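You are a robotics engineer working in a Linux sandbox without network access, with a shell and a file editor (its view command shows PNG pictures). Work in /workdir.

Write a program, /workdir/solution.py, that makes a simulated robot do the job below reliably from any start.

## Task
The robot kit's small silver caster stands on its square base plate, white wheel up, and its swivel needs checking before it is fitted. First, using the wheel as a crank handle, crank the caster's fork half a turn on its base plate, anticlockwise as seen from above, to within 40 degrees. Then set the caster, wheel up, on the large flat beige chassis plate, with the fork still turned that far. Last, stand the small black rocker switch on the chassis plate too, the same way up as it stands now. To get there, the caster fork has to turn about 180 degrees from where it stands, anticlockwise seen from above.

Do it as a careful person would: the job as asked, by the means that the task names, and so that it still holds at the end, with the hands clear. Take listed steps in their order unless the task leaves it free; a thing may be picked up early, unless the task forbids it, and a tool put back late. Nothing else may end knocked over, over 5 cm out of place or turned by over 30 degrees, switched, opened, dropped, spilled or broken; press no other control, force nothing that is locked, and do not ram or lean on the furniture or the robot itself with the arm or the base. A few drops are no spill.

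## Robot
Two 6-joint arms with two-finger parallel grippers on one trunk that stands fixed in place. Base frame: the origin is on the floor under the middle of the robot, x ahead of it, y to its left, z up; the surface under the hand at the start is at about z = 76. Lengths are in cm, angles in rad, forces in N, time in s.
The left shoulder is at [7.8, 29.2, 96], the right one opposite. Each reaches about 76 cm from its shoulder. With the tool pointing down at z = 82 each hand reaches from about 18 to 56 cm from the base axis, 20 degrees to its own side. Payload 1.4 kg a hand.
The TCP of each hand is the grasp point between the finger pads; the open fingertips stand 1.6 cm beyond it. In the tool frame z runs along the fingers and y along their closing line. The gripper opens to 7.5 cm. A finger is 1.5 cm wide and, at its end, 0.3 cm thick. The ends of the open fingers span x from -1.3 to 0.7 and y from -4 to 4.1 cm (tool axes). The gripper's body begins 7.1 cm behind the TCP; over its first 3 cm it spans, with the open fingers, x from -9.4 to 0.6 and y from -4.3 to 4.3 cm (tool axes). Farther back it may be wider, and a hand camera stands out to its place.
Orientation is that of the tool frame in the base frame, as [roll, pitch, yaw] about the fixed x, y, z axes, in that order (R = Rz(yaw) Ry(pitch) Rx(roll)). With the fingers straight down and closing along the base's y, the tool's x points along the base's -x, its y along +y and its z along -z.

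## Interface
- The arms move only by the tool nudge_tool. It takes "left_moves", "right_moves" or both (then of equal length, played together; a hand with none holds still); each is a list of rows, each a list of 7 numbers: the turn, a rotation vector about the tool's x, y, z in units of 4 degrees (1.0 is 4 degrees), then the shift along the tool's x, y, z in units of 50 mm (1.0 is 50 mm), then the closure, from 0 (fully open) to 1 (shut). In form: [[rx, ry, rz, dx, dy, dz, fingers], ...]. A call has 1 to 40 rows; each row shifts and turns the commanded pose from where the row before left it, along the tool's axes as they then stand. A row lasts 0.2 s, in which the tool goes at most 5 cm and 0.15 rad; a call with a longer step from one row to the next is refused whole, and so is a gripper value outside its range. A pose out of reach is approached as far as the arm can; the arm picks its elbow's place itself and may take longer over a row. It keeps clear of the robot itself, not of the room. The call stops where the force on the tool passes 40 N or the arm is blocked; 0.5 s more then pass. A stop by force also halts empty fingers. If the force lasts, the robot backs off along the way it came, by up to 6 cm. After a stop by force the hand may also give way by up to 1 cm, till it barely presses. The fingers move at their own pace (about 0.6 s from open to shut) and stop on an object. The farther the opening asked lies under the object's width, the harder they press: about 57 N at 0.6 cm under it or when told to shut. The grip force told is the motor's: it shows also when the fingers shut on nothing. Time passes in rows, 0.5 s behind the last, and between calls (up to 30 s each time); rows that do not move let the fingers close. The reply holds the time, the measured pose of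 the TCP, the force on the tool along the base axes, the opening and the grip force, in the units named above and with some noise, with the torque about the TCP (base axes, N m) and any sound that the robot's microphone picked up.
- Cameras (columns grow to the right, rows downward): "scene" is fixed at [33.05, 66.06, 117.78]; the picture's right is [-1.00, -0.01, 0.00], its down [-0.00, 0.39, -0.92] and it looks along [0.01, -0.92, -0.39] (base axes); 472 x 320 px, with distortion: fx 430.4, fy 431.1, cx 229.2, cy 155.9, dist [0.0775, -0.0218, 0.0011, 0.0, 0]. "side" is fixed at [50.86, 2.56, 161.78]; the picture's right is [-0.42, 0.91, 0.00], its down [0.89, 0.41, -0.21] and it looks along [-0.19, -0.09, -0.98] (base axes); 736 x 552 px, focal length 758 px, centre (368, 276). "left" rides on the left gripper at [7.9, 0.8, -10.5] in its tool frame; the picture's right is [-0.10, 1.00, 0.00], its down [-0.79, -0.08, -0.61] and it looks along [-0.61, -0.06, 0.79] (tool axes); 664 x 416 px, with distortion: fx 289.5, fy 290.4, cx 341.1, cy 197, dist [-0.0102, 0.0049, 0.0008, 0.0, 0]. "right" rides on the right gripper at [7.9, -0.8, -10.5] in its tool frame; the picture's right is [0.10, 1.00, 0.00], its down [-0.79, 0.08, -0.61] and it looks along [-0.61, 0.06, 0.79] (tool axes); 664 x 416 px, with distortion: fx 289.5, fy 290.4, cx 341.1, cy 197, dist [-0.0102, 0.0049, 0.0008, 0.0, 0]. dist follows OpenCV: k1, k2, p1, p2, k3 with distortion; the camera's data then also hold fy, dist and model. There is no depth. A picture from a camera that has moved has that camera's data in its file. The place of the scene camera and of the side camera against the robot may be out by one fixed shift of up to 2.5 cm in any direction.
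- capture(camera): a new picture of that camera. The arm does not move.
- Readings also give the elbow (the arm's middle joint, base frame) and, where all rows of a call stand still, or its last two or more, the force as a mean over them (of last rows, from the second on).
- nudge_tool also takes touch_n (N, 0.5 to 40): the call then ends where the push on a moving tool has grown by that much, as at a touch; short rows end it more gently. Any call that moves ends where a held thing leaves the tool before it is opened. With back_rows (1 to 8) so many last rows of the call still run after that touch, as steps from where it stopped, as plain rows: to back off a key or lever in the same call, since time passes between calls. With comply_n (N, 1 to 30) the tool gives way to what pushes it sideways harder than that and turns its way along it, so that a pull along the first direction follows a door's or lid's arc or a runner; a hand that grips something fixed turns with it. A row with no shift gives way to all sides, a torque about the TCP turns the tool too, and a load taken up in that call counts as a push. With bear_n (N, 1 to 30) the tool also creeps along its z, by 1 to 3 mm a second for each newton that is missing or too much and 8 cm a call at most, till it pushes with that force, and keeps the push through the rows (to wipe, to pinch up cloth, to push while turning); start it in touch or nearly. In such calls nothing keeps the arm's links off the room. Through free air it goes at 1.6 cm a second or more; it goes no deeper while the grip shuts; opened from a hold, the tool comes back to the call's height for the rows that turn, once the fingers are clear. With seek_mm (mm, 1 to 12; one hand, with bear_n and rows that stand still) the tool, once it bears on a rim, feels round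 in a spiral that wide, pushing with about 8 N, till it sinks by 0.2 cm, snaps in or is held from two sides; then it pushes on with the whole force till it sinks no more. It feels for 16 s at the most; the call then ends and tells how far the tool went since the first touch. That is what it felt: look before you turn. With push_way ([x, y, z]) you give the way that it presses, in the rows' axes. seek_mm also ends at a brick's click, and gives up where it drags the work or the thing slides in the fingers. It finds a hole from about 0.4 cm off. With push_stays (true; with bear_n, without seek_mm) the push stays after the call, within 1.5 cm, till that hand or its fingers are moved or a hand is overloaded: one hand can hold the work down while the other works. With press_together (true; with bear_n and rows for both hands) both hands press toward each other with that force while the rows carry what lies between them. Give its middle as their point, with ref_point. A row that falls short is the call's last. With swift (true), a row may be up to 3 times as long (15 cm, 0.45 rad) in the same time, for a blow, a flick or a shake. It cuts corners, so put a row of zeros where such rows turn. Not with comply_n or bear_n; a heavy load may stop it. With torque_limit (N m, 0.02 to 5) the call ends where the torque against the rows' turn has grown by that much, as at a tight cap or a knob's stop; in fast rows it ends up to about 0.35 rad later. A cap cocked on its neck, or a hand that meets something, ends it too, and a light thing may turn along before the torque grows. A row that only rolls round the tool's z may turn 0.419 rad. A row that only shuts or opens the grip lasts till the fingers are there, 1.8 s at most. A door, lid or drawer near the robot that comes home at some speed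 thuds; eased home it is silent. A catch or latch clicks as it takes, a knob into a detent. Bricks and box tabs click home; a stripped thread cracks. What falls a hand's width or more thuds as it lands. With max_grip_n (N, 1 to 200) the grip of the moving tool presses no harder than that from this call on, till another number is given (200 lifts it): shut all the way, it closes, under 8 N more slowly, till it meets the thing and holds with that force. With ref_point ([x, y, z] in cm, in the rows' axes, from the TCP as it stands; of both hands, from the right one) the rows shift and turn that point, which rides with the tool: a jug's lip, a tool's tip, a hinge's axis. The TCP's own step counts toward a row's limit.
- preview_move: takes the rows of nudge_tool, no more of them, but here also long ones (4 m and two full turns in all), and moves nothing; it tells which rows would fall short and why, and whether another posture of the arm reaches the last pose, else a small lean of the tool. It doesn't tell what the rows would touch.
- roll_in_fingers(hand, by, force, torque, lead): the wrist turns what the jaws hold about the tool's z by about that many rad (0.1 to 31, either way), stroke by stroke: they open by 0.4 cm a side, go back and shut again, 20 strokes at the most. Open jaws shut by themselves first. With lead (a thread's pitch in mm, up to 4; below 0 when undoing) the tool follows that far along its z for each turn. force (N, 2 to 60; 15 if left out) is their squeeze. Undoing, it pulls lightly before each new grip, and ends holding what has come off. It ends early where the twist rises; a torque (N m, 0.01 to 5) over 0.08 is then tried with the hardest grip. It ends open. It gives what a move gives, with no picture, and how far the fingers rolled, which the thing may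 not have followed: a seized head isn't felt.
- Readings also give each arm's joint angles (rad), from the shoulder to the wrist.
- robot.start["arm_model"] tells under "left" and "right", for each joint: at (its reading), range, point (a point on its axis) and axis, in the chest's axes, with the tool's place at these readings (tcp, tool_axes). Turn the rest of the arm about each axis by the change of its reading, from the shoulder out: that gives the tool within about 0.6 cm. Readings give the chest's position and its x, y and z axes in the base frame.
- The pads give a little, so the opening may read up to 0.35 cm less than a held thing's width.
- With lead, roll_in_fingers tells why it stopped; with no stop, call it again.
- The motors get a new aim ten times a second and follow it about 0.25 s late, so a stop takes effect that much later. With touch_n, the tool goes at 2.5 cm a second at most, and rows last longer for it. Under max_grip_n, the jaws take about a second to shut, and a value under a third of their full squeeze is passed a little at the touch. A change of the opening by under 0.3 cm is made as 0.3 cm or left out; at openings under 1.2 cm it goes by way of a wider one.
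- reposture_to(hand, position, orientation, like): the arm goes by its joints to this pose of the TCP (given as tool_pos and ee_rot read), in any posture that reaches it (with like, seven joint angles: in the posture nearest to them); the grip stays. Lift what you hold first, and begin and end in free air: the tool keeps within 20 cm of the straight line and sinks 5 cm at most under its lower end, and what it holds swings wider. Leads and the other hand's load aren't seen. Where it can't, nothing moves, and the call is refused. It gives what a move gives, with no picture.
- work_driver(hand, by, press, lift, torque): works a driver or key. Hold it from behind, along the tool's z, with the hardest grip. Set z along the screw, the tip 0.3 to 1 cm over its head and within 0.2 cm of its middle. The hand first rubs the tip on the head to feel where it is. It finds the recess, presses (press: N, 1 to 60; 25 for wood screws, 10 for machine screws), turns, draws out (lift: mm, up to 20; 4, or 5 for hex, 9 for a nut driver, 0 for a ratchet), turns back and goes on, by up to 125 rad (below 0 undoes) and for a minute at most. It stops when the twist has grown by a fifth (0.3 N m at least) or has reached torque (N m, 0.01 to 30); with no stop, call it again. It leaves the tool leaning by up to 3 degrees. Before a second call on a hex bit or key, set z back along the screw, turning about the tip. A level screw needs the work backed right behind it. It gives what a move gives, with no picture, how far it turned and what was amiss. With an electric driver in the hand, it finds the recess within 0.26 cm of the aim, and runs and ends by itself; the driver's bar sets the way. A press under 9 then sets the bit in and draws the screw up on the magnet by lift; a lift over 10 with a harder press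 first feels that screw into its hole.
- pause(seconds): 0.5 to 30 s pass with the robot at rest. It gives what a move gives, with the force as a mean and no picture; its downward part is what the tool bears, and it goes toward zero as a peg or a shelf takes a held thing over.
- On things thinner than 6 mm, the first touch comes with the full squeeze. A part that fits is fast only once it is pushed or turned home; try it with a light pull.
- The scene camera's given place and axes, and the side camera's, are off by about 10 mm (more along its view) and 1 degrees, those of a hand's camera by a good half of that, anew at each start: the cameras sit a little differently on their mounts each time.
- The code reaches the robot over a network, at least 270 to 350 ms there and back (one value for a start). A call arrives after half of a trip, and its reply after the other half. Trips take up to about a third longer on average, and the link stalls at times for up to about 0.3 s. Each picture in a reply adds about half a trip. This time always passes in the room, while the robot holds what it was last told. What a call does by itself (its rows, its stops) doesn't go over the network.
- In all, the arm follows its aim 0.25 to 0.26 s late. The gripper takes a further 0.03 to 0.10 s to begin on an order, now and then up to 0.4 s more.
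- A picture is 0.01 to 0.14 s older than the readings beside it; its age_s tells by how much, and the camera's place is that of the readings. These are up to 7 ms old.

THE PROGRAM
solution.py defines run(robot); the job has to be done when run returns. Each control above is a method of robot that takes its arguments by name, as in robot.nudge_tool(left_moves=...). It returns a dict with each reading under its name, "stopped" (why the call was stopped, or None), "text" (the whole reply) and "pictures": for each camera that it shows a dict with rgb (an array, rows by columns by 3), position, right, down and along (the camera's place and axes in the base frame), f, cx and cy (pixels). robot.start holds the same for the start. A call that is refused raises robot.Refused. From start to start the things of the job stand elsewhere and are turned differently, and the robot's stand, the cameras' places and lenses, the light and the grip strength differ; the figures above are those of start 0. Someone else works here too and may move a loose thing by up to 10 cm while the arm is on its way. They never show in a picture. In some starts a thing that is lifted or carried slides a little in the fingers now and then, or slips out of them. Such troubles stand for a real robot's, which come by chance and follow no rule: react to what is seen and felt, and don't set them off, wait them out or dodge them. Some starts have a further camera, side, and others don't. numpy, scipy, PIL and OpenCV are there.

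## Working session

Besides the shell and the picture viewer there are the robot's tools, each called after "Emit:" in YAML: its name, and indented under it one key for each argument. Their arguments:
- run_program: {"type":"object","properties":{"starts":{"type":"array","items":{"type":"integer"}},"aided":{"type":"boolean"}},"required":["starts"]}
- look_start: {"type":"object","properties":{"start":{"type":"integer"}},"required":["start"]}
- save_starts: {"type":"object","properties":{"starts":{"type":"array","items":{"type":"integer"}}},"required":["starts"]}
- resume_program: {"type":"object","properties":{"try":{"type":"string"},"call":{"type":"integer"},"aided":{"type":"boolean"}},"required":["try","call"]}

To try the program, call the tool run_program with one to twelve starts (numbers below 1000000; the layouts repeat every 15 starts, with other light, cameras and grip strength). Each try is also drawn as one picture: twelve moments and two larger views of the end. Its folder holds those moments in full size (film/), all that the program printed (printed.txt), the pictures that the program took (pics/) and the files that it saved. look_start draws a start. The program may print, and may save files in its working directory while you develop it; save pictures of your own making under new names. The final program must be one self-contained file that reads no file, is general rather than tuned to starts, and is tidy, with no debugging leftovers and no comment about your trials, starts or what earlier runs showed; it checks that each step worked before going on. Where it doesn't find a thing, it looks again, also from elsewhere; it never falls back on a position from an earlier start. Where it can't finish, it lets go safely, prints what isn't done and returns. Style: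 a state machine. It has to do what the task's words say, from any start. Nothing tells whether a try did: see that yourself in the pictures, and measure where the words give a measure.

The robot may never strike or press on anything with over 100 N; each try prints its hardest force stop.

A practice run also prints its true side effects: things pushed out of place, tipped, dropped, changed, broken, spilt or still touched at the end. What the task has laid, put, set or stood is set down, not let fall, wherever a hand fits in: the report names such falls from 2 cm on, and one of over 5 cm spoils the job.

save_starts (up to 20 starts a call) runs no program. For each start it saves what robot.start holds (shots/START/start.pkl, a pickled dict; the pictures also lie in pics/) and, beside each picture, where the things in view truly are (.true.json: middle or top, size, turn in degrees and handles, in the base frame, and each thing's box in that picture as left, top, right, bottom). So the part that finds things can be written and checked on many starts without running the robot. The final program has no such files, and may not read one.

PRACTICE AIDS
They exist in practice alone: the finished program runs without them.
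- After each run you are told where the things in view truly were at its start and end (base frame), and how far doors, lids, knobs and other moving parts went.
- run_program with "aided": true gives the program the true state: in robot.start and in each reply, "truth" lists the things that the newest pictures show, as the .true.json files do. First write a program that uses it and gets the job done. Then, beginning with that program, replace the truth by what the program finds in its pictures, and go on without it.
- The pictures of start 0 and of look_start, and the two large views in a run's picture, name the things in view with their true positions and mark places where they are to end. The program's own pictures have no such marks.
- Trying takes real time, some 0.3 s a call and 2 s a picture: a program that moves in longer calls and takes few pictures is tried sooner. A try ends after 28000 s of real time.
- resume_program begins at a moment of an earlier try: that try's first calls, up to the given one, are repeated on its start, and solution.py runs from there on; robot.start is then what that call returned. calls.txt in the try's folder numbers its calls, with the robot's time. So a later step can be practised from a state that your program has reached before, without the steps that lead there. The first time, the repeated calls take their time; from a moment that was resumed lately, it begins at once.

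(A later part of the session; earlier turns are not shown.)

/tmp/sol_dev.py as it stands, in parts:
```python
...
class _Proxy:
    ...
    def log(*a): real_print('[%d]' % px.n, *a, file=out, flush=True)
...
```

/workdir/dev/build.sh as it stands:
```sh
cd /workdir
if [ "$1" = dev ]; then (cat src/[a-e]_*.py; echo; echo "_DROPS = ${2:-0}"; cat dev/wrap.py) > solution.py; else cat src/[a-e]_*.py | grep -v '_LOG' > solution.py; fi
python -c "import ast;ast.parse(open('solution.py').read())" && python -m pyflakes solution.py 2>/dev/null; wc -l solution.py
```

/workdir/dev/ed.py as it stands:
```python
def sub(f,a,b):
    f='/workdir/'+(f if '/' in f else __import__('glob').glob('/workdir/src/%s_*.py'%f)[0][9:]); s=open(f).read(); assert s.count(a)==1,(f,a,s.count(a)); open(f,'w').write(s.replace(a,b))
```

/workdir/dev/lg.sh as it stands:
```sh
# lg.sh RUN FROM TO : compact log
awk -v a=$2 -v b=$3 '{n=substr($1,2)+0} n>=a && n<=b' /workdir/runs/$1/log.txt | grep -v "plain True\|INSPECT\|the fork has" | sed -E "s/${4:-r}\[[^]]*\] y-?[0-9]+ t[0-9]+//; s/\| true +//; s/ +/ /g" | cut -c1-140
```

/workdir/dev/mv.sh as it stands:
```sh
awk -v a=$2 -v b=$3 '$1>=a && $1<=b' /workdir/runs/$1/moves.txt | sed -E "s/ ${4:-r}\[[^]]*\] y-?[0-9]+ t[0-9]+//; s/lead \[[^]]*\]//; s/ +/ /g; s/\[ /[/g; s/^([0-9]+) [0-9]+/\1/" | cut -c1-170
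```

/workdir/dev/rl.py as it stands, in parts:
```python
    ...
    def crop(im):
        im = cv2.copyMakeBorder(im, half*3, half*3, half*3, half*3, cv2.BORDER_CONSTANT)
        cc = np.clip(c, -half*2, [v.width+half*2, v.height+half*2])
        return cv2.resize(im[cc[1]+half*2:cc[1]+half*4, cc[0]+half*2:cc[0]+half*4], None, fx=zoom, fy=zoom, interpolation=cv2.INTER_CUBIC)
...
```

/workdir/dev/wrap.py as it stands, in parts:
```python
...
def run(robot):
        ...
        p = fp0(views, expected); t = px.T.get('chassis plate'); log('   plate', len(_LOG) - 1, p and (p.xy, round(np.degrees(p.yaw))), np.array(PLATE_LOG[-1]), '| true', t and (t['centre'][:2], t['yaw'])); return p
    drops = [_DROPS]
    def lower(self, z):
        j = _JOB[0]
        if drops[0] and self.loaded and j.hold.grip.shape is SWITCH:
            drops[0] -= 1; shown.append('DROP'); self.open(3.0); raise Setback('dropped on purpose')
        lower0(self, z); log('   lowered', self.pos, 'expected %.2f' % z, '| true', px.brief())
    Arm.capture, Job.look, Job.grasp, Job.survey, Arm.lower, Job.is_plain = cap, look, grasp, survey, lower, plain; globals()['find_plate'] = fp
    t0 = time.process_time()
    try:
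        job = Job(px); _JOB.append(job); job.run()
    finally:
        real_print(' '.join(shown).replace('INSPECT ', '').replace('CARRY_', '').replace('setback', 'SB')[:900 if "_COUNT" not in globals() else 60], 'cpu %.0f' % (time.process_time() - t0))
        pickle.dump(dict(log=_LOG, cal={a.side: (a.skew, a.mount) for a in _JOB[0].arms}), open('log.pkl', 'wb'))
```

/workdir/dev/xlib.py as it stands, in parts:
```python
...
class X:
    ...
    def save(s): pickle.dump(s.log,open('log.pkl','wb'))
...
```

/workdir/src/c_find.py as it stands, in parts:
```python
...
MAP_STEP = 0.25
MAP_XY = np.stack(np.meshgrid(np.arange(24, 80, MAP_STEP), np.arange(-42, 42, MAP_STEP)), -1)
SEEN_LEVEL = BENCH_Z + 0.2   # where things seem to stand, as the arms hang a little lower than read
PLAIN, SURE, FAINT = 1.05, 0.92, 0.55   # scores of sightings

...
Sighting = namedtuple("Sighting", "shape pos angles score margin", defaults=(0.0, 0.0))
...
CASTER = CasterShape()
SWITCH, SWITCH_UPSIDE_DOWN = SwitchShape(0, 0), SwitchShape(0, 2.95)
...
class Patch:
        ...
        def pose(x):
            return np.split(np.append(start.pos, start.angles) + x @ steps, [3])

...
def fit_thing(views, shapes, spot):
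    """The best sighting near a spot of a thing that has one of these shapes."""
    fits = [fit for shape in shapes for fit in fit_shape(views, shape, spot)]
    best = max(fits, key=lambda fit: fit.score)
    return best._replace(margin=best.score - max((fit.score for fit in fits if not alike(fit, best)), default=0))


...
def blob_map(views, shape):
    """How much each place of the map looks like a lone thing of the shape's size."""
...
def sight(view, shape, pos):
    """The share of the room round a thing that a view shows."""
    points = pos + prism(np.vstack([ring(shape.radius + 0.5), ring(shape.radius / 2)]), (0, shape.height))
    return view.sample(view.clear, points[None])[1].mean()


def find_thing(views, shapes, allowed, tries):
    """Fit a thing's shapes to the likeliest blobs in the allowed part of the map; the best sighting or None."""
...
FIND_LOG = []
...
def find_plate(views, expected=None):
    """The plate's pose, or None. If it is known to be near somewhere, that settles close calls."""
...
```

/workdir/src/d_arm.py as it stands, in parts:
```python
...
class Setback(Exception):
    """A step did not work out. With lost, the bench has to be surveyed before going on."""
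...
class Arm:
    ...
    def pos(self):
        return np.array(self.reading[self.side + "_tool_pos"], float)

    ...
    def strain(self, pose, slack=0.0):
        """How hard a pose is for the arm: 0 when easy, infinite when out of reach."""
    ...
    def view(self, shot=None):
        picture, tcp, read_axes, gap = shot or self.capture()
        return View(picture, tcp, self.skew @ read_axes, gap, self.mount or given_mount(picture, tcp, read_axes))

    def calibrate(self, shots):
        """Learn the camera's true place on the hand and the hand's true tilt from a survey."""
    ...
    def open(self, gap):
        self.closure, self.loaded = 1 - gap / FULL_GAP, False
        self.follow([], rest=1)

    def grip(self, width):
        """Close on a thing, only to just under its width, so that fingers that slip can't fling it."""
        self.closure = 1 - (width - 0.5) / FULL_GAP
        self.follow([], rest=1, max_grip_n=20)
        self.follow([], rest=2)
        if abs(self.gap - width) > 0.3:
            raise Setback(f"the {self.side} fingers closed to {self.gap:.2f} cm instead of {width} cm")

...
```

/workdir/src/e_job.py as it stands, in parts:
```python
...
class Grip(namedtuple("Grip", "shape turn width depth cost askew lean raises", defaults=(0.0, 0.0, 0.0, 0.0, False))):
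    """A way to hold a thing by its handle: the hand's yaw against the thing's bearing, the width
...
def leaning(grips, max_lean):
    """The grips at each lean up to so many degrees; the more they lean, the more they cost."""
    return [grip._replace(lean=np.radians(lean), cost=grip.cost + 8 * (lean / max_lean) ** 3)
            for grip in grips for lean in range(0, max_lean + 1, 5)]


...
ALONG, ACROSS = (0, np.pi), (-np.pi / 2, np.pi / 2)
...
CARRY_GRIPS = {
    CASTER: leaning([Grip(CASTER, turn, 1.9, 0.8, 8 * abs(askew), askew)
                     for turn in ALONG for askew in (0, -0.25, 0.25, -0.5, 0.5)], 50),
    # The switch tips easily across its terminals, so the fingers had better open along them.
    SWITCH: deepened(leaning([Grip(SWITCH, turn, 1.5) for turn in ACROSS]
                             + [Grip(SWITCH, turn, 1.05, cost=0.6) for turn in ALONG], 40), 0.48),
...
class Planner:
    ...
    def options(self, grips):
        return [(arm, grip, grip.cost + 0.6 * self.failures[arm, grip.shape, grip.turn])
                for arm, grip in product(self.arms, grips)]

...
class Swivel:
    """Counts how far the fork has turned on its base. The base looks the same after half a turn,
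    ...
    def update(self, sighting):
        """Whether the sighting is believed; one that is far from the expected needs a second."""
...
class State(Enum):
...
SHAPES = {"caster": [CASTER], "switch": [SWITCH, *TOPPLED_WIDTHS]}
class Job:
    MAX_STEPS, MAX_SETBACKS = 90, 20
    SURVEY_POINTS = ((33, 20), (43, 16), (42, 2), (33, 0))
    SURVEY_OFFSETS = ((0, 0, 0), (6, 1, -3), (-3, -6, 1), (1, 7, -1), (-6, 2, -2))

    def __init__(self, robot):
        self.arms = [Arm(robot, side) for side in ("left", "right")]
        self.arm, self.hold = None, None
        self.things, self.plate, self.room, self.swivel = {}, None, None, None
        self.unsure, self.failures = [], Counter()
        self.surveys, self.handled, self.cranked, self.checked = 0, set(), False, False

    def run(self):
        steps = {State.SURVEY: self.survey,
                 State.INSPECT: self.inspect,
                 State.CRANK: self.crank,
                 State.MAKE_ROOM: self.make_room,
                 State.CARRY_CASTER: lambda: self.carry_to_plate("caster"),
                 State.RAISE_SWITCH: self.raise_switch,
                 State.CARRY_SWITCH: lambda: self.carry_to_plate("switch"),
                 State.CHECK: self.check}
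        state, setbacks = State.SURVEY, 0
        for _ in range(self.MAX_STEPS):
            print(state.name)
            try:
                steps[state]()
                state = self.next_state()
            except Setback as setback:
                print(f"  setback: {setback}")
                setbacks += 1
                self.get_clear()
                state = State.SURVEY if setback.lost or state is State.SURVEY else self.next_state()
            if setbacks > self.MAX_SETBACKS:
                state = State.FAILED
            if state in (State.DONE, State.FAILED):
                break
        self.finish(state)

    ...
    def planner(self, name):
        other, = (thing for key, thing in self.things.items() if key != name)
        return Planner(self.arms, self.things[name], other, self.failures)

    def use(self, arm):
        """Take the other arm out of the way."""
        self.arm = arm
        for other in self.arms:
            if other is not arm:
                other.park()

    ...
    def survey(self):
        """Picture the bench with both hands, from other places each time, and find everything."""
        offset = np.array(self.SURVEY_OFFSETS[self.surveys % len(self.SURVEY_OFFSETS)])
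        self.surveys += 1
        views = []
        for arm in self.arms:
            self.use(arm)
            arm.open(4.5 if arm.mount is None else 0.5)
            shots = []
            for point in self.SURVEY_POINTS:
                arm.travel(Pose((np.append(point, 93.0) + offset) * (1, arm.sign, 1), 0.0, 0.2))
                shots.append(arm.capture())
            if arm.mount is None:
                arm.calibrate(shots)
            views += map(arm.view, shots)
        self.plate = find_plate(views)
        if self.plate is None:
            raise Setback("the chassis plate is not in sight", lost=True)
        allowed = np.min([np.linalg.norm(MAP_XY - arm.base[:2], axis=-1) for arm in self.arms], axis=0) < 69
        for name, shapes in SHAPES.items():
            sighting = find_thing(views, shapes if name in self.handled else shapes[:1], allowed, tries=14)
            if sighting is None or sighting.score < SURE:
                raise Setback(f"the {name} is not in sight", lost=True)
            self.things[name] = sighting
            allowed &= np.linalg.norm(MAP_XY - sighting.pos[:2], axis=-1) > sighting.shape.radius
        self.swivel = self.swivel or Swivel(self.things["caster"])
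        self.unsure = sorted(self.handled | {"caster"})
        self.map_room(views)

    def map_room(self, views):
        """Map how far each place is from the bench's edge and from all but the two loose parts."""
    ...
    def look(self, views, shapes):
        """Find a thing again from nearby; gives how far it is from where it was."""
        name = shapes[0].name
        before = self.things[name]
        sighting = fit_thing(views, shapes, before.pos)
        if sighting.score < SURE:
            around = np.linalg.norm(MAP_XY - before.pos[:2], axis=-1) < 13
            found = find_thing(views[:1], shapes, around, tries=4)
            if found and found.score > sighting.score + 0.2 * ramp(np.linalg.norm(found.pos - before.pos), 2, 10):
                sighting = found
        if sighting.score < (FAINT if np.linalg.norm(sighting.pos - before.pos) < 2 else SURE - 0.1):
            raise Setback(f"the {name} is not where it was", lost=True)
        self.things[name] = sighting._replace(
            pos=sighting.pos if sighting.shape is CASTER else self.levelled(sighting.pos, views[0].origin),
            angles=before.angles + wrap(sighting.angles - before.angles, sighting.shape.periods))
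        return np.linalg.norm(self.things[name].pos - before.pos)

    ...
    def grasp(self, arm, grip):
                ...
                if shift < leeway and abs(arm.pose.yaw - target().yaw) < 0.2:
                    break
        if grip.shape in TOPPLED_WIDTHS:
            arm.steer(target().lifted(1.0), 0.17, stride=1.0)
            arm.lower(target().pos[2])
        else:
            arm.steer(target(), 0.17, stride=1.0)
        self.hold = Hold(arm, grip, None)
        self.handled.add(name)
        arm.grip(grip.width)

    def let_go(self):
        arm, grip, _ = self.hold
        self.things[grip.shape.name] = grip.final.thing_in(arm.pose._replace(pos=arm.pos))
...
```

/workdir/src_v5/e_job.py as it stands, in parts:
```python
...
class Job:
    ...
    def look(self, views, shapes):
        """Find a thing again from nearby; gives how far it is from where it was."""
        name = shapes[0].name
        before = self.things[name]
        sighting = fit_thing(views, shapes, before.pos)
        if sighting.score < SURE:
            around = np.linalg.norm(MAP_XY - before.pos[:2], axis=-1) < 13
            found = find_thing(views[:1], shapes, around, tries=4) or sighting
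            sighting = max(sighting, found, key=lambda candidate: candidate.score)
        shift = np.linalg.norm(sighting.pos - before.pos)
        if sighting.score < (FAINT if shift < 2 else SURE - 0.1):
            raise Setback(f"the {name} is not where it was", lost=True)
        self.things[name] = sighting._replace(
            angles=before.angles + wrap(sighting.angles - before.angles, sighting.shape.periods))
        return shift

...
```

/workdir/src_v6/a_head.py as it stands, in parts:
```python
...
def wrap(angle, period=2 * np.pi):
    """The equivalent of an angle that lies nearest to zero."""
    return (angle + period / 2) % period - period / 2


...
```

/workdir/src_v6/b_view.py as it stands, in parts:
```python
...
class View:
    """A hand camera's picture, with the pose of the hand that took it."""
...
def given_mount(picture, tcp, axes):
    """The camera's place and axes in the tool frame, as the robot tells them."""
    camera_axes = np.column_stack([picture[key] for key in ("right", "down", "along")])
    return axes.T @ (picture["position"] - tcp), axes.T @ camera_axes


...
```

```bash
cd /workdir; cat > dev/replay.py <<'E'
# rebuild shots from a run's saved pictures
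import json,pickle,glob,os,numpy as np
from PIL import Image
exec(''.join(open(f).read() for f in sorted(glob.glob('/workdir/src/[a-e]_*.py'))))
np.set_printoptions(precision=2,suppress=True,linewidth=160)
class R: pass
def load(run,start,upto=10**9):
    st=pickle.load(open(f'/workdir/shots/{start}/start.pkl','rb')); r=R(); r.start=st; job=Job(r); shots=[]
    arms={a.side:a for a in job.arms}
    for f in sorted(glob.glob(f'/workdir/runs/{run}/pics/*.json')):
        n,side=os.path.basename(f)[:-5].split('_')
        if n=='000' or int(n)>upto: continue
        a=arms[side]; m=given_mount(st['pictures'][side],a.pos,a.axes)
        p=json.load(open(f)); p={k:np.array(v) if isinstance(v,list) else v for k,v in p.items()}; p['rgb']=np.array(Image.open(f[:-4]+'png').convert('RGB'))
        axes=np.column_stack([p[k] for k in('right','down','along')])@m[1].T
        shots.append([int(n),a,[p,p['position']-axes@m[0],axes,4.5]])
    return job,shots
E
cat > dev/t462.py <<'E'
exec(open('/workdir/dev/replay.py').read())
job,shots=load('033_start462',462,130)
for s in shots[9:11]: s[2][3]=4.1
for s in shots[11:]: s[2][3]=0.5
for a,k in zip(job.arms,(0,4)): a.calibrate([s[2] for s in shots[k:k+4]])
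V=[s[1].view(s[2]) for s in shots]
if __name__=='__main__':
    print([s[0] for s in shots])
    spot=np.array([70.5,11.8,76.2])
    for k in range(10,19):
        f=fit_thing([V[k]],[CASTER],spot); print(shots[k][0],V[k].origin,'sight %.2f'%sight(V[k],CASTER,spot),f.pos,np.degrees(f.angles),'%.2f %.2f'%(f.score,f.margin))
    for vs in (V[10:11],V[11:19]):
        b=blob_map(vs,CASTER); near=np.linalg.norm(MAP_XY-spot[:2],axis=-1)<2; print('blob',b[near].max(),b.max())
    job.things={'caster':Sighting(CASTER,spot,np.radians([223,141])),'switch':Sighting(SWITCH,np.array([44,-3.2,76.2]),np.array([0.]))}
    job.plate=find_plate(V[:8]); 
    pl=job.planner('caster')
    for b in range(0,360,15):
        pl.thing=pl.thing._replace(angles=np.radians([b,141]))
        c=[(cost+pl.strain(arm,g.pose(spot,np.radians(b))),arm.side,round(np.degrees(g.lean)),g.askew) for arm,g,cost in pl.options(CARRY_GRIPS[CASTER])]
        print(b,'%.1f %s %d %.2f'%min(c),end=' | ')
E
python dev/t462.py
```

```text
[5, 8, 10, 13, 18, 21, 23, 26, 30, 35, 41, 48, 50, 53, 55, 60, 63, 65, 68, 73, 76, 78, 80, 85, 88, 90, 92, 97, 99, 102, 104, 109, 111, 113, 115, 120, 122, 124, 127]
41 [50.03 12.84 82.99] sight 0.94 [70.52 12.26 75.16] [226.44 150.42] 0.78 0.02
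48 [29.04 21.72 98.76] sight 0.00 [62.69  9.91 75.49] [217.02  35.14] 0.18 0.01
50 [38.72 18.16 99.07] sight 0.06 [70.17  6.52 74.38] [326.66  53.75] 0.32 0.03
53 [36.72  4.56 99.55] sight 0.95 [69.21 12.39 75.66] [226.75 141.09] 0.77 0.06
55 [28.7   1.93 98.65] sight 0.70 [68.74 12.46 75.74] [226.59 147.33] 0.85 0.05
60 [ 29.4  -21.57  98.33] sight 1.00 [68.89 10.92 76.52] [215.53 126.92] 0.76 0.01
63 [ 39.49 -17.87  98.38] sight 1.00 [68.91 11.11 76.72] [226.62 141.1 ] 0.87 0.06
65 [38.73 -3.85 98.64] sight 1.00 [70.06 12.33 75.86] [231.39 144.43] 0.77 0.02
68 [29.76 -1.7  97.98] sight 0.06 [68.77 15.72 76.73] [216.52  -0.96] 0.38 0.01
blob 0.122068375 0.16340773
blob 0.26013187 0.26013187
0 inf left 0 -0.50 | 15 inf left 0 -0.50 | 30 inf left 0 -0.50 | 45 inf left 0 -0.50 | 60 inf left 0 -0.50 | 75 inf left 0 -0.50 | 90 inf left 0 -0.50 | 105 inf left 0 -0.50 | 120 12.8 left 50 0.50 | 135 10.7 left 50 0.25 | 150 8.6 left 50 0.00 | 165 6.8 left 45 0.00 | 180 8.7 left 50 0.00 | 195 10.7 left 50 -0.25 | 210 12.8 left 50 -0.50 | 225 inf left 0 -0.50 | 240 inf left 0 -0.50 | 255 inf left 0 -0.50 | 270 inf left 0 -0.50 | 285 inf left 0 -0.50 | 300 inf left 0 -0.50 | 315 inf left 0 -0.50 | 330 inf left 0 -0.50 | 345 inf left 0 -0.50 | 
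```

```bash
cd /workdir; cat > dev/t462b.py <<'E'
__name__='x'
exec(open('/workdir/dev/t462.py').read())
allowed = np.min([np.linalg.norm(MAP_XY - arm.base[:2], axis=-1) for arm in job.arms], axis=0) < 69
job.plate=find_plate(V[:8])
for n,sh in SHAPES.items(): job.things[n]=find_thing(V[:8],sh[:1],allowed,14); print(job.things[n].pos,job.things[n].score)
job.map_room(V[:8])
def room(p): return job.room.flat[np.linalg.norm(MAP_XY-p[:2],axis=-1).argmin()]
for k in (11,19,27):
    find_thing(V[k:k+8],[CASTER],allowed,14)
    print(' | '.join('%.0f,%.0f %.2f r%.1f'%(s.pos[0],s.pos[1],s.score,room(s.pos)) for s in sorted(FIND_LOG[-1],key=lambda s:-s.score)[:6]))
around=np.linalg.norm(MAP_XY-(66,5.7),axis=-1)<13
find_thing(V[10:11],[CASTER],around,4);print(' | '.join('%.0f,%.0f %.2f r%.1f'%(s.pos[0],s.pos[1],s.score,room(s.pos)) for s in FIND_LOG[-1]))
print(room(np.array([70.5,11.8])))
import matplotlib; matplotlib.use('Agg')
E
sed -i '$d' dev/t462b.py; cat >> dev/t462b.py <<'E'
G=leaning([Grip(CASTER, turn, 1.9, 0.8, 8 * abs(askew), askew) for turn in ALONG for askew in np.linspace(-1,1,9)], 50)
for spot in ((70.5,11.8),(68,10),(69,18),(68,0),(72,14)):
  spot=np.append(spot,76.2); pl=job.planner('caster'); o=''
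  for b in range(0,360,15):
    for GG in (CARRY_GRIPS[CASTER],G):
        ok=np.isfinite(min(cost+pl.strain(arm,g.pose(spot,np.radians(b))) for arm,g,cost in pl.options(GG)))
        if ok: break
    o+='.' if not ok else '+' if GG is G else '#'
  print(spot,o)
E
python dev/t462b.py; grep -h "has been moved\|not where it was" runs/0[23]*/printed.txt | wc -l; cat > dev/s13.py <<'E'
import re,glob,numpy as np
for d in sorted(glob.glob('runs/0*_start*')):
    try: L=open(d+'/moves.txt').read().splitlines()
    except: continue
    p=None
    for l in L:
        m=re.search(r'gap ([\d.]+)\s+c\[([^\]]*)\] y(-?\d+) t(\d+) r\[([^\]]*)\].* f(-?\d+)',l)
        if not m: continue
        c=np.array([float(x) for x in m[2].split(',')]);r=np.array([float(x) for x in m[5].split(',')]); q=(c,int(m[3]),int(m[6]),r,float(m[1]))
        if p and p[4]>2.8 and q[4]>2.8:
            if np.linalg.norm(c-p[0])>3.4: print(d[5:]+':c',(c-p[0])[:2].round(0),(q[1]-p[1]+180)%360-180,q[2]-p[2],end='; ')
            if np.linalg.norm(r-p[3])>3.4: print(d[5:]+':SW',(r-p[3])[:2].round(0),end='; ')
        p=q
E
python dev/s13.py
```

```text
[64.37  5.94 76.11] 1.0940478
[43.53 -3.03 76.1 ] 1.3233528
69,11 0.82 r3.0 | 69,12 0.80 r2.6 | 69,12 0.80 r2.5 | 69,12 0.77 r2.1 | 75,27 0.55 r0.2 | 80,33 0.53 r0.2
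68,12 0.87 r3.1 | 68,12 0.87 r3.4 | 68,12 0.86 r3.1 | 68,12 0.85 r2.8 | 69,13 0.85 r2.5 | 78,33 0.60 r1.5
69,12 0.85 r2.5 | 69,12 0.85 r2.6 | 69,12 0.84 r2.9 | 69,12 0.84 r2.5 | 73,42 0.57 r0.0 | 78,32 0.55 r1.6
70,18 0.08 r1.1 | 64,-5 0.26 r3.0 | 70,12 0.74 r1.3 | 75,3 0.23 r1.8
1.09845
[70.5 11.8 76.2] .......+#######+........
[68.  10.  76.2] ###++.+########+++++####
[69.  18.  76.2] ####+++#########++++####
[68.   0.  76.2] ..........++#####++.....
[72.  14.  76.2] .......++######+........
20
010_start45:c [2. 5.] -43 -10; 010_start45:c [2. 4.] -13 -2; 013_start55:c [-4.  2.] -29 -4; 014_start61:c [-1. -8.] -12 -27; 016_start74:c [6. 0.] -52 -11; 017_start86:c [ 3. -6.] -13 -17; 018_start97:c [-7. -7.] -49 -6; 020_start116:c [ 6. -7.] -67 -19; 020_start121:c [6. 6.] -6 2; 021_start123:c [ 7. -0.] -38 -12; 021_start126:c [-6. -4.] -28 -20; 021_start127:c [-6. -1.] -42 -11; 021_start127:c [-3. -0.] -19 -13; 021_start131:c [-1. -5.] 0 -2; 025_start123:c [-3.  3.] -10 0; 025_start123:c [-3.  3.] 4 3; 029_start139:c [4. 6.] 10 0; 029_start140:c [ 5. -1.] 8 -1; 029_start141:c [6. 2.] -11 -35; 029_start149:c [ 3. -5.] -37 -4; 030_start192:c [-0. -4.] -36 -14; 031_start160:c [6. 1.] -14 -9; 
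```

```bash
cd /workdir; nproc; cat > dev/s14.py <<'E'
import os; os.environ['OMP_NUM_THREADS']=os.environ['OPENBLAS_NUM_THREADS']='1'
exec(open('/workdir/dev/replay.py').read())
cv2.setNumThreads(1)
from multiprocessing import Pool
def work(d):
    P=pickle.load(open(d+'/log.pkl','rb')); L=P['log']; out=[]
    def view(e):
        p,tcp,ax,gap=e['shot']; sk,m=P['cal'][e['cam']]; return View(p,tcp,sk@ax,gap,m)
    T={}
    for e in L[:8]: T.update(e['truth'])
    if 'caster' not in T: return []
    far=np.min([np.linalg.norm(MAP_XY-(6,y),axis=-1) for y in (30,-30)],axis=0)<69
    c=np.array(T['caster']['centre'][:2]); V=[view(e) for e in L[:8]]
    find_thing(V,[CASTER],far&(np.linalg.norm(MAP_XY-c,axis=-1)>6),14)
    out+=[('survey',d[5:],s.score,s.pos) for s in FIND_LOG[-1] if np.linalg.norm(s.pos[:2]-c)>3.5]
    for e in L[8:16:2]:
        T.update(e['truth']); c=np.array(T['caster']['centre'][:2]); r=np.linalg.norm(MAP_XY-c,axis=-1)
        find_thing([view(e)],[CASTER],(r>6)&(r<20),4)
        out+=[('near',d[5:],s.score,s.pos) for s in FIND_LOG[-1] if np.linalg.norm(s.pos[:2]-c)>3.5]
    return out
ds=[d for d in sorted(glob.glob('runs/02[019]_*')+glob.glob('runs/03[01]_*')) if os.path.exists(d+'/log.pkl')]
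with Pool(os.cpu_count()) as p: R=sum(p.map(work,ds),[])
for k in ('survey','near'):
    r=sorted([x for x in R if x[0]==k],key=lambda x:-x[2]); print(k,len(ds),len(r)); print('; '.join('%s %.2f %s'%(x[1],x[2],x[3][:2].round()) for x in r[:8]))
E
timeout 570 python dev/s14.py
```

```text
2
```

```bash
cd /workdir; pkill -f s14.py; sed -i "s#^with Pool#ds=list({int(d.split('start')[1])%15:d for d in ds}.values())\nwith Pool#" dev/s14.py; time timeout 570 python dev/s14.py
```

```text
survey 15 194
031_start162 0.88 [72. 17.]; 031_start162 0.88 [71. 17.]; 031_start154 0.84 [66.  2.]; 031_start151 0.83 [71. 16.]; 021_start131 0.83 [67.  0.]; 031_start151 0.83 [71. 16.]; 031_start154 0.81 [67.  2.]; 029_start144 0.81 [68. 17.]
near 15 207
029_start144 0.85 [66. 16.]; 021_start133 0.85 [70. 11.]; 029_start144 0.85 [66. 16.]; 031_start160 0.74 [66.  4.]; 031_start160 0.72 [64. 16.]; 030_start153 0.72 [73.  0.]; 029_start144 0.72 [69. 17.]; 031_start160 0.71 [66.  4.]
real	3m42.587s
user	7m12.884s
sys	0m0.535s
```

```bash
cd /workdir; python - <<'E'
exec(open('dev/ed.py').read())
sub('e','''            sighting = find_thing(views, shapes if name in self.handled else shapes[:1], allowed, tries=14)
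            if sighting is None or sighting.score < SURE:
                raise Setback(f"the {name} is not in sight", lost=True)
            self.things[name] = sighting
            allowed &= np.linalg.norm(MAP_XY - sighting.pos[:2], axis=-1) > sighting.shape.radius
        self.swivel = self.swivel or Swivel(self.things["caster"])
        self.unsure = sorted(self.handled | {"caster"})
        self.map_room(views)
''','''            self.things[name] = sighting = self.search(views, shapes if name in self.handled else shapes[:1], allowed)
            allowed &= np.linalg.norm(MAP_XY - sighting.pos[:2], axis=-1) > sighting.shape.radius
        if self.swivel is None:
            self.swivel, self.first_views = Swivel(self.things["caster"]), views
        self.unsure = [name for name, sighting in self.things.items()
                       if name == "caster" or name in self.handled or sighting.score < SURE]
        self.map_room(views)

    def search(self, views, shapes, allowed):
        """Find a thing anywhere on the bench. In front of other things it shows less well, so a
        weaker sighting counts too, but only where nothing stood in the first survey."""
        sighting, needed = find_thing(views, shapes, allowed, tries=14), SURE
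        if self.first_views and sighting and sighting.score < SURE:
            before = cv2.dilate(blob_map(self.first_views, shapes[0]), np.ones((int(2 / MAP_STEP) + 1,) * 2))
            new = blob_map(views, shapes[0]) > np.maximum(before, 0) + 0.1
            sighting, needed = find_thing(views, shapes, allowed & new, tries=3), LIKELY
        if sighting is None or sighting.score < needed:
            raise Setback(f"the {shapes[0].name} is not in sight", lost=True)
        return sighting
''')
sub('e','''        self.things, self.plate, self.room, self.swivel = {}, None, None, None
''','''        self.things, self.plate, self.room, self.swivel, self.first_views = {}, None, None, None, []
''')
sub('c','PLAIN, SURE, FAINT = 1.05, 0.92, 0.55   #','PLAIN, SURE, LIKELY, FAINT = 1.05, 0.92, 0.72, 0.55   #')
sub('e','''        if sighting.score < (FAINT if np.linalg.norm(sighting.pos - before.pos) < 2 else SURE - 0.1):
''','''        if sighting.score < np.interp(np.linalg.norm(sighting.pos - before.pos), (2, 3), (FAINT, SURE - 0.1)):
''')
sub('e','''for turn in ALONG for askew in (0, -0.25, 0.25, -0.5, 0.5)], 50),''','''for turn in ALONG for askew in np.linspace(-1, 1, 9)], 50),''')
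sub('e','''        self.handled.add(name)
        arm.grip(grip.width)
''','''        self.handled.add(name)
        if grip.shape is CASTER:
            self.swivel.expected += 0.7 * grip.askew
        arm.grip(grip.width)
''')
sub('e','MAX_STEPS, MAX_SETBACKS = 90, 20','MAX_STEPS, MAX_SETBACKS, MAX_SURVEYS = 90, 20, 12')
sub('e','if setbacks > self.MAX_SETBACKS:','if setbacks > self.MAX_SETBACKS or (state is State.SURVEY and self.surveys == self.MAX_SURVEYS):')
E
cat > dev/t462c.py <<'E'
__name__='x'
exec(open('/workdir/dev/t462.py').read())
allowed = np.min([np.linalg.norm(MAP_XY - arm.base[:2], axis=-1) for arm in job.arms], axis=0) < 69
job.first_views=V[:8]
pickle.dump([(s[1].side,s[2]) for s in shots[:8]],open('/workdir/dev/first462.pkl','wb'))
for k in (11,19,27):
    vs=V[k:k+8]
    for sh in (CASTER,SWITCH):
        before = cv2.dilate(blob_map(V[:8], sh), np.ones((9,9))); d=(blob_map(vs,sh)-np.maximum(before,0))*allowed; o=''
        for _ in range(3):
            p=MAP_XY[np.unravel_index(d.argmax(),d.shape)]; o+=' %s %.2f'%(p,d.max()); d[np.linalg.norm(MAP_XY-p,axis=-1)<4]=0
        print(sh.name,o)
    s=job.search(vs,[CASTER],allowed); print(s.pos,s.score)
E
python dev/t462c.py
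```

```text
caster  [65.75 10.75] 0.19 [ 40.25 -27.5 ] 0.03 [ 40.   -17.25] 0.03
switch  [67.   11.75] 0.28 [ 39.5  -17.75] 0.10 [ 40. -28.] 0.09
[68.88 11.56 76.73] 0.8037557291438852
caster  [65.5 11. ] 0.24 [ 34.   -23.25] 0.03 [62.5 -3.5] 0.02
switch  [66.75 11.75] 0.29 [67.5 -4. ] 0.08 [ 35.  -23.5] 0.07
[68.13 12.29 76.25] 0.86752594
caster  [65.75 10.75] 0.22 [72.5 14. ] 0.07 [ 37.25 -34.75] 0.03
switch  [67.   11.75] 0.31 [ 38.25 -35.  ] 0.12 [30.5 -3. ] 0.06
[68.92 11.61 76.48] 0.8476036
```

```bash
cd /workdir; cat >> dev/t462c.py <<'E'
pickle.dump([{k:v for k,v in vars(x).items() if k not in('colours','tones')} for x in V[:8]],open('/workdir/dev/first462.pkl','wb'))
E
python dev/t462c.py >/dev/null; python - <<'E'
s=open('dev/wrap.py').read()
if 'first462' not in s:
    s=s.replace("    t0 = time.process_time()\n","""    if _DROPS < 0:
        drops[0] = 0; fv = []
        for d in pickle.load(open('/workdir/dev/first462.pkl', 'rb')): v = View.__new__(View); vars(v).update(d); fv.append(v)
        Job.first_views = property(lambda s: fv, lambda s, v: None)
    t0 = time.process_time()
""")
    open('dev/wrap.py','w').write(s)
E
sh dev/build.sh dev -1
```

```text
1406 solution.py
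```

Emit:
resume_program:
  try: "033_start462"
  call: 36
  aided: true

```text
start 462: the program ran to its end; ended at 1033 s after 429 calls; force stops 0; side effects: none; picture: runs/035_start462/film.png
truly, at the start (base frame, cm): caster fork middle [65.9, 5.7, 76.7], turned to -0.0 degrees (shut 0.0, open 360.0); caster middle [66.0, 5.7, 76.1], turned 88.0 degrees; chassis plate middle [57.4, -8.5, 76.1], turned -86.0 degrees; rocker switch middle [44.0, -3.2, 76.7], turned -89.0 degrees; rocker middle [44.0, -3.2, 77.5], turned to 11.0 degrees (shut 11.0, open -11.0); caster wheel middle [64.6, 6.2, 78.0], turned to 0.0 degrees (shut 0.0, open 360.0); sprung contact middle [75.0, 16.2, 78.9], slid to 0.0 (shut 0.0, open 0.3); test key middle [75.6, 10.6, 78.3], slid to -0.0 (shut 0.0, open 0.3); battery clip middle [74.0, 31.2, 76.3], turned -95.0 degrees; battery lead middle [73.6, 34.8, 76.2]; cell tester middle [77.5, 13.2, 77.6], turned -90.0 degrees; ribbon end middle [77.7, 27.2, 76.3], turned to -0.0 degrees (shut 0.0, open 75.0); ribbon end middle [77.8, 28.7, 76.3], turned to -0.0 degrees (shut 0.0, open 75.0)
truly, at the end (base frame, cm): caster fork middle [58.1, -5.7, 77.0], turned to 173.4 degrees (shut 0.0, open 360.0); caster middle [58.0, -5.8, 76.4], turned 154.0 degrees; chassis plate middle [57.4, -8.5, 76.1], turned -86.0 degrees; rocker switch middle [58.3, -14.2, 77.0], turned -76.0 degrees; pliers middle [56.8, -51.8, 76.8], turned -20.0 degrees; sponge middle [51.0, -66.0, 77.6]; rocker middle [58.4, -14.2, 77.8], turned to 11.0 degrees (shut 11.0, open -11.0)
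truly, parts that move: caster fork turns from 0 (shut) to 360 (open) degrees: -0 at the start, -52.9 to 186.9 on the way, 173.4 at the end; rocker turns from 11 (shut) to -11 (open) degrees: 11 at the start, 11 to 11 on the way, 11 at the end; caster wheel turns from 0 (shut) to 360 (open) degrees: 0 at the start, -2881.9 to 1.1 on the way, -2881.9 at the end; sprung contact slides from 0 (shut) to 3 (open) mm: 0 at the start, 0 to 0 on the way, 0 at the end; test key slides from 0 (shut) to 3 (open) mm: -0 at the start, -0 to -0 on the way, -0 at the end; ribbon end turns from 0 (shut) to 75 (open) degrees: -0 at the start, -0 to -0 on the way, -0 at the end; ribbon end turns from 0 (shut) to 75 (open) degrees: -0 at the start, -0 to -0 on the way, -0 at the end; ribbon end turns from 0 (shut) to 75 (open) degrees: -0 at the start, -0 to -0 on the way, -0 at the end
SURVEY MAKE_ROOM (l50) SB: the caster is not where it was; SURVEY MAKE_ROOM (l50) SB: the caster is not where it was; SURVEY MAKE_ROOM (l50) SB: the caster is not where it was; SURVEY MAKE_ROOM (l50) SB: the caster is not where it was; SURVEY ? ? MAKE_ROOM (l50) CRANK -61 (r0) CRANK -10 (r5) CRANK 62 (r5) CRANK 127 (r0) CASTER (r25) SWITCH (r20) CHECK ? Done: the fork is turned by 165 degrees; both parts stand on the plate. cpu 210
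```

```bash
cd /workdir; sh dev/lg.sh 035_start462 0 190 r | grep -v "plate [0-9]\|SURVEY\|MAKE_ROOM" | cut -c1-125 | head -48
```

```text
[19] survey caster [67.77 12.5 76.34] [218. 142.] sc 0.79 mg 0.02 switch [43.58 -3.03 76.06] [92.] sc 1.32 mg 1.32 (array([56
[22] look 8 l z93.8 caster [69.79 11.92 75.31] [228. 148.] sc 0.89 mg 0.06 c[70.5, 11.8, 76.1] y141 t0 f10
[22] grasp left caster turn 180 askew -43 lean 50 width 1.9
[26] look 9 l z82.8 caster [70.66 12.19 74.96] [232. 151.] sc 0.69 mg 0.06 c[70.5, 11.8, 76.1] y141 t0 f10
[30] look 10 l z79.9 caster [70.66 12.19 74.96] [232. 151.] sc 0.69 mg 0.06 c[70.5, 11.8, 76.1] y141 t0 f10
[30] setback: the caster is not where it was
[51] survey caster [68.88 11.37 76.71] [221. 52.] sc 0.81 mg 0.02 switch [43.25 -2.52 76.37] [94.] sc 1.28 mg 0.68 (array([57
[55] look 19 l z94.3 caster [69.85 11.86 75.28] [228. -34.] sc 0.85 mg 0.05 c[70.5, 11.8, 76.1] y141 t0 f10
[55] grasp left caster turn 180 askew -43 lean 50 width 1.9
[59] look 20 l z82.7 caster [70.61 12.23 75.01] [229. -30.] sc 0.67 mg 0.07 c[70.5, 11.8, 76.1] y141 t0 f10
[64] look 21 l z80.1 caster [70.61 12.23 75.01] [229. -30.] sc 0.67 mg 0.07 c[70.5, 11.8, 76.1] y141 t0 f10
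[64] setback: the caster is not where it was
[85] survey caster [67.88 12.39 76.04] [224. 145.] sc 0.83 mg 0.02 switch [43.67 -3.15 75.96] [91.] sc 1.31 mg 1.31 (array([5
[89] look 30 l z93.8 caster [69.74 11.88 75.33] [227. 148.] sc 0.88 mg 0.88 c[70.5, 11.8, 76.1] y141 t0 f10
[89] grasp left caster turn 180 askew -43 lean 50 width 1.9
[93] look 31 l z82.8 caster [70.56 12.13 75.03] [229. 62.] sc 0.70 mg 0.70 c[70.5, 11.8, 76.1] y141 t0 f10
[97] look 32 l z80.0 caster [70.56 12.13 75.03] [229. 62.] sc 0.70 mg 0.70 c[70.5, 11.8, 76.1] y141 t0 f10
[97] setback: the caster is not where it was
[118] survey caster [68.61 11.4 76.66] [227. 140.] sc 0.87 mg 0.05 switch [43.65 -3.03 76.01] [92.] sc 1.33 mg 0.75 (array([5
[122] look 41 l z93.9 caster [69.91 11.83 75.18] [229. 147.] sc 0.88 mg 0.88 c[70.5, 11.8, 76.1] y141 t0 f10
[122] grasp left caster turn 180 askew -43 lean 50 width 1.9
[126] look 42 l z82.8 caster [70.62 12.16 74.99] [232. 150.] sc 0.67 mg 0.04 c[70.5, 11.8, 76.1] y141 t0 f10
[131] look 43 l z79.9 caster [70.62 12.16 74.99] [232. 150.] sc 0.67 mg 0.04 c[70.5, 11.8, 76.1] y141 t0 f10
[131] setback: the caster is not where it was
[152] survey caster [68.02 10.47 76.76] [211. 123.] sc 0.72 mg 0.01 switch [43.94 -2.92 75.28] [86.] sc 1.21 mg 1.21 (array([
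[156] look 52 l z93.8 caster [69.38 12.02 75.62] [223. 148.] sc 0.79 mg 0.79 c[70.5, 11.8, 76.1] y141 t0 f10
[156] plain False swivel 3
[158] look 53 l z93.8 caster [68.86 11.92 76.11] [220. 145.] sc 0.75 mg 0.00 c[70.5, 11.8, 76.1] y141 t0 f10
[158] plain False swivel 3
[160] look 54 l z93.0 caster [70.12 11.66 75.42] [234. 145.] sc 0.97 mg 0.08 c[70.5, 11.8, 76.1] y141 t0 f10
[160] grasp left caster turn 180 askew -57 lean 50 width 1.9
[164] look 55 l z82.9 caster [70.33 12.08 75.04] [221. 59.] sc 0.75 mg 0.03 c[70.5, 11.8, 76.1] y141 t0 f10
[169] look 56 l z82.2 caster [70.52 12.09 75.14] [225. 62.] sc 0.71 mg 0.04 c[70.5, 11.8, 76.1] y141 t0 f10
[176] look 57 l z80.2 caster [70.47 11.89 75.16] [235. 67.] sc 0.60 mg 0.02 c[70.5, 11.8, 76.1] y141 t0 f10
[183] gripped [69.14 10.67 77.7 ] 1.87 c[71.4, 10.6, 76.2] y147 t1 f-42
```

```bash
cd /workdir; cat > dev/t462d.py <<'E'
exec(open('/workdir/dev/replay.py').read())
P=pickle.load(open('runs/035_start462/log.pkl','rb')); L=P['log']
def view(e):
    p,tcp,ax,gap=e['shot']; sk,m=P['cal'][e['cam']]; return View(p,tcp,sk@ax,gap,m)
for k,b in ((10,(70.66,12.19,74.96)),(21,(70.61,12.23,75.01)),(32,(70.56,12.13,75.03)),(43,(70.62,12.16,74.99))):
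    v=view(L[k]); s=fit_thing([v],[CASTER],np.array(b)); print(v.origin,s.pos,np.degrees(s.angles),'%.2f'%s.score,np.linalg.norm(s.pos-b).round(2))
o=Image.new('RGB',(1328,416)); o.paste(Image.fromarray(L[9]['shot'][0]['rgb']),(0,0)); o.paste(Image.fromarray(L[10]['shot'][0]['rgb']),(664,0)); o.crop((200,60,1180,260)).save('/tmp/o.png')
E
python dev/t462d.py; sh dev/mv.sh 035_start462 177 190 r | sed 's/ rot \[[^]]*\]//'
```

```text
[52.67  9.13 80.31] [70.34 11.79 75.22] [212.55  57.58] 0.51 0.58
[52.63  9.85 80.41] [70.37 11.83 75.23] [213.74  61.19] 0.50 0.52
[52.45  9.99 80.3 ] [70.44 11.87 75.2 ] [213.6   57.78] 0.52 0.34
[52.68  8.9  80.26] [70.41 11.88 75.22] [216.   60.3] 0.52 0.42
177 l steer<grasp pos [66.3 11.67 78.99] err [-0.36 0.13 -0.59] F [-4.8 2.2 0.8] gap 4.1 c[70.5, 11.8, 76.1] y141 t0 f10 
178 l steer<grasp pos [67.32 11.3 79.35] err [0.08 -0.03 0.25] F [-5.3 1.1 1.4] gap 4.1 c[70.5, 11.8, 76.1] y141 t0 f10 
179 l steer<grasp pos [67.82 11.2 78.67] err [-0. 0.09 0.04] F [-6.4 2.4 1.7] gap 4.1 c[70.5, 11.8, 76.1] y141 t0 f10 
180 l steer<grasp pos [68.28 10.79 78.07] err [-0.13 -0.11 -0.08] F [-6.8 2.8 1.5] gap 4.1 c[70.5, 11.8, 76.1] y141 t0 f10 
181 l steer<grasp pos [69.14 10.66 77.75] err [0.15 -0.03 0.08] F [-7.5 3. 0.1] gap 4.1 c[70.5, 11.8, 76.1] y141 t0 f10 
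182 l grip<grasp pos [69.15 10.67 77.73] err [0.16 -0.02 0.06] F [-3.02 1.54 1.12] gap 1.87 c[71.4, 10.6, 76.2] y147 t1 f-42 
183 l grip<grasp pos [69.14 10.67 77.7 ] err [0.15 -0.02 0.03] F [-4.41 1.91 1.13] gap 1.87 c[71.4, 10.6, 76.2] y147 t1 f-42 
184 l steer<carry pos [69.16 10.75 77.79] err [0.17 0.06 -0.55] F [6.8 -0.5 -0.6] gap 1.87 c[71.4, 10.6, 76.2] y147 t1 f-42 
185 l steer<carry pos [68.79 10.7 77.85] err [-0.2 0.01 -1.16] F [7.7 -2. -2.3] gap 1.87 c[71.1, 10.6, 76.2] y153 t1 f-49 
186 l steer<carry pos [68.33 10.95 78.39] err [-0.66 0.26 -1.28] F [0. 0.9 -1.8] gap 1.87 c[70.5, 10.8, 76.6] y153 t3 f-49 
187 l steer<carry pos [69.01 10.72 79.79] err [0.02 0.03 0.12] F [0. 0.6 -1.9] gap 1.87 c[71.2, 10.5, 78.1] y153 t2 f-49 
188 l steer<convey pos [67.42 9.53 79.55] err [-0.18 0.09 -0.18] F [0.3 1. -0.7] gap 1.87 c[69.6, 9.3, 77.8] y153 t2 f-49 
189 l steer<convey pos [66.29 8.18 79.87] err [0.09 -0.01 0.08] F [5.6 -2.4 -1.6] gap 1.87 c[68.5, 8.0, 78.1] y153 t2 f-49 
190 l steer<convey pos [64.79 6.93 79.8 ] err [-0.02 -0.01 -0.05] F [6.8 -3.4 -3.3] gap 1.87 c[67.0, 6.7, 78.0] y153 t2 f-49 
```

View /tmp/o.png

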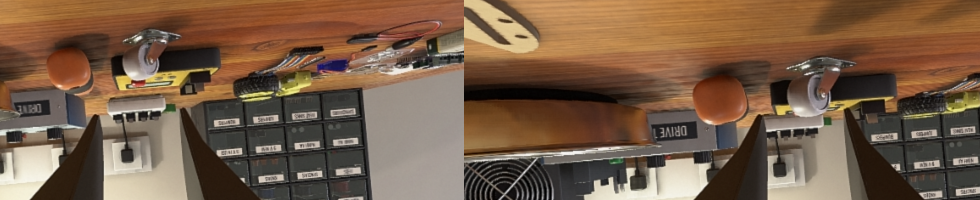

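```bash
cd /workdir; python - <<'E'
exec(open('dev/ed.py').read())
sub('e','''        if sighting.score < np.interp(np.linalg.norm(sighting.pos - before.pos), (2, 3), (FAINT, SURE - 0.1)):
''','''        shift = np.linalg.norm(sighting.pos - before.pos)
        if sighting.score < np.interp(shift, (0.7, 1.2, 2, 3), (FAINT - 0.12, FAINT, FAINT, SURE - 0.1)):
''')
E
grep -n -A16 "    def look" src/e_job.py; sh dev/build.sh dev -1
```

```text
357:    def look(self, views, shapes):
358-        """Find a thing again from nearby; gives how far it is from where it was."""
359-        name = shapes[0].name
360-        before = self.things[name]
361-        sighting = fit_thing(views, shapes, before.pos)
362-        if sighting.score < SURE:
363-            around = np.linalg.norm(MAP_XY - before.pos[:2], axis=-1) < 13
364-            found = find_thing(views[:1], shapes, around, tries=4)
365-            if found and found.score > sighting.score + 0.2 * ramp(np.linalg.norm(found.pos - before.pos), 2, 10):
366-                sighting = found
367-        shift = np.linalg.norm(sighting.pos - before.pos)
368-        if sighting.score < np.interp(shift, (0.7, 1.2, 2, 3), (FAINT - 0.12, FAINT, FAINT, SURE - 0.1)):
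369-            raise Setback(f"the {name} is not where it was", lost=True)
370-        self.things[name] = sighting._replace(
371-            pos=sighting.pos if sighting.shape is CASTER else self.levelled(sighting.pos, views[0].origin),
372-            angles=before.angles + wrap(sighting.angles - before.angles, sighting.shape.periods))
373-        return np.linalg.norm(self.things[name].pos - before.pos)
1407 solution.py
```

Emit:
resume_program:
  try: "033_start462"
  call: 36
  aided: true

```text
start 462: the program ran to its end; ended at 1063 s after 317 calls; force stops 0; side effects: none; picture: runs/036_start462/film.png
truly, at the start (base frame, cm): caster fork middle [65.9, 5.7, 76.7], turned to -0.0 degrees (shut 0.0, open 360.0); caster middle [66.0, 5.7, 76.1], turned 88.0 degrees; chassis plate middle [57.4, -8.5, 76.1], turned -86.0 degrees; rocker switch middle [44.0, -3.2, 76.7], turned -89.0 degrees; rocker middle [44.0, -3.2, 77.5], turned to 11.0 degrees (shut 11.0, open -11.0); caster wheel middle [64.6, 6.2, 78.0], turned to 0.0 degrees (shut 0.0, open 360.0); sprung contact middle [75.0, 16.2, 78.9], slid to 0.0 (shut 0.0, open 0.3); test key middle [75.6, 10.6, 78.3], slid to -0.0 (shut 0.0, open 0.3); battery clip middle [74.0, 31.2, 76.3], turned -95.0 degrees; battery lead middle [73.6, 34.8, 76.2]; cell tester middle [77.5, 13.2, 77.6], turned -90.0 degrees; ribbon end middle [77.7, 27.2, 76.3], turned to -0.0 degrees (shut 0.0, open 75.0); ribbon end middle [77.8, 28.7, 76.3], turned to -0.0 degrees (shut 0.0, open 75.0)
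truly, at the end (base frame, cm): caster fork middle [70.8, 11.8, 76.7], turned to 96.6 degrees (shut 0.0, open 360.0); caster middle [70.7, 11.9, 76.1], turned 141.0 degrees; chassis plate middle [57.4, -8.5, 76.1], turned -86.0 degrees; rocker switch middle [44.0, -3.2, 76.7], turned -89.0 degrees; pliers middle [56.8, -51.8, 76.8], turned -20.0 degrees; sponge middle [51.0, -66.0, 77.6]; rocker middle [44.0, -3.2, 77.5], turned to 11.0 degrees (shut 11.0, open -11.0)
truly, parts that move: caster fork turns from 0 (shut) to 360 (open) degrees: -0 at the start, -0 to 96.6 on the way, 96.6 at the end; rocker turns from 11 (shut) to -11 (open) degrees: 11 at the start, 11 to 11 on the way, 11 at the end; caster wheel turns from 0 (shut) to 360 (open) degrees: 0 at the start, -7.4 to 1.1 on the way, -7.4 at the end; sprung contact slides from 0 (shut) to 3 (open) mm: 0 at the start, 0 to 0 on the way, 0 at the end; test key slides from 0 (shut) to 3 (open) mm: -0 at the start, -0 to -0 on the way, -0 at the end; ribbon end turns from 0 (shut) to 75 (open) degrees: -0 at the start, -0 to -0 on the way, -0 at the end; ribbon end turns from 0 (shut) to 75 (open) degrees: -0 at the start, -0 to -0 on the way, -0 at the end; ribbon span turns from 0 (shut) to 75 (open) degrees: -0.8 at the start, -0.8 to -0.8 on the way, -0.8 at the end
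SURVEY MAKE_ROOM (l50) SB: the left fingers closed to 1.40 cm instead of 1.9 cm; ? MAKE_ROOM SB: no hand can take the thing further; SURVEY MAKE_ROOM SB: no hand can take the thing further; SURVEY MAKE_ROOM SB: no hand can take the thing further; SURVEY MAKE_ROOM SB: no hand can take the thing further; SURVEY MAKE_ROOM SB: no hand can take the thing further; SURVEY MAKE_ROOM SB: no hand can take the thing further; SURVEY MAKE_ROOM SB: no hand can take the thing further; SURVEY MAKE_ROOM SB: no hand can take the thing further; SURVEY MAKE_ROOM SB: no hand can take the thing further; SURVEY MAKE_ROOM SB: no hand can take the thing further; SURVEY MAKE_ROOM SB: no hand can take the thing further; SURVEY MAKE_ROOM SB: no hand can take the thing further; Not done: cranking the fork half a turn, setting the caster on the plate, standing the switch on the plate cpu 341
```

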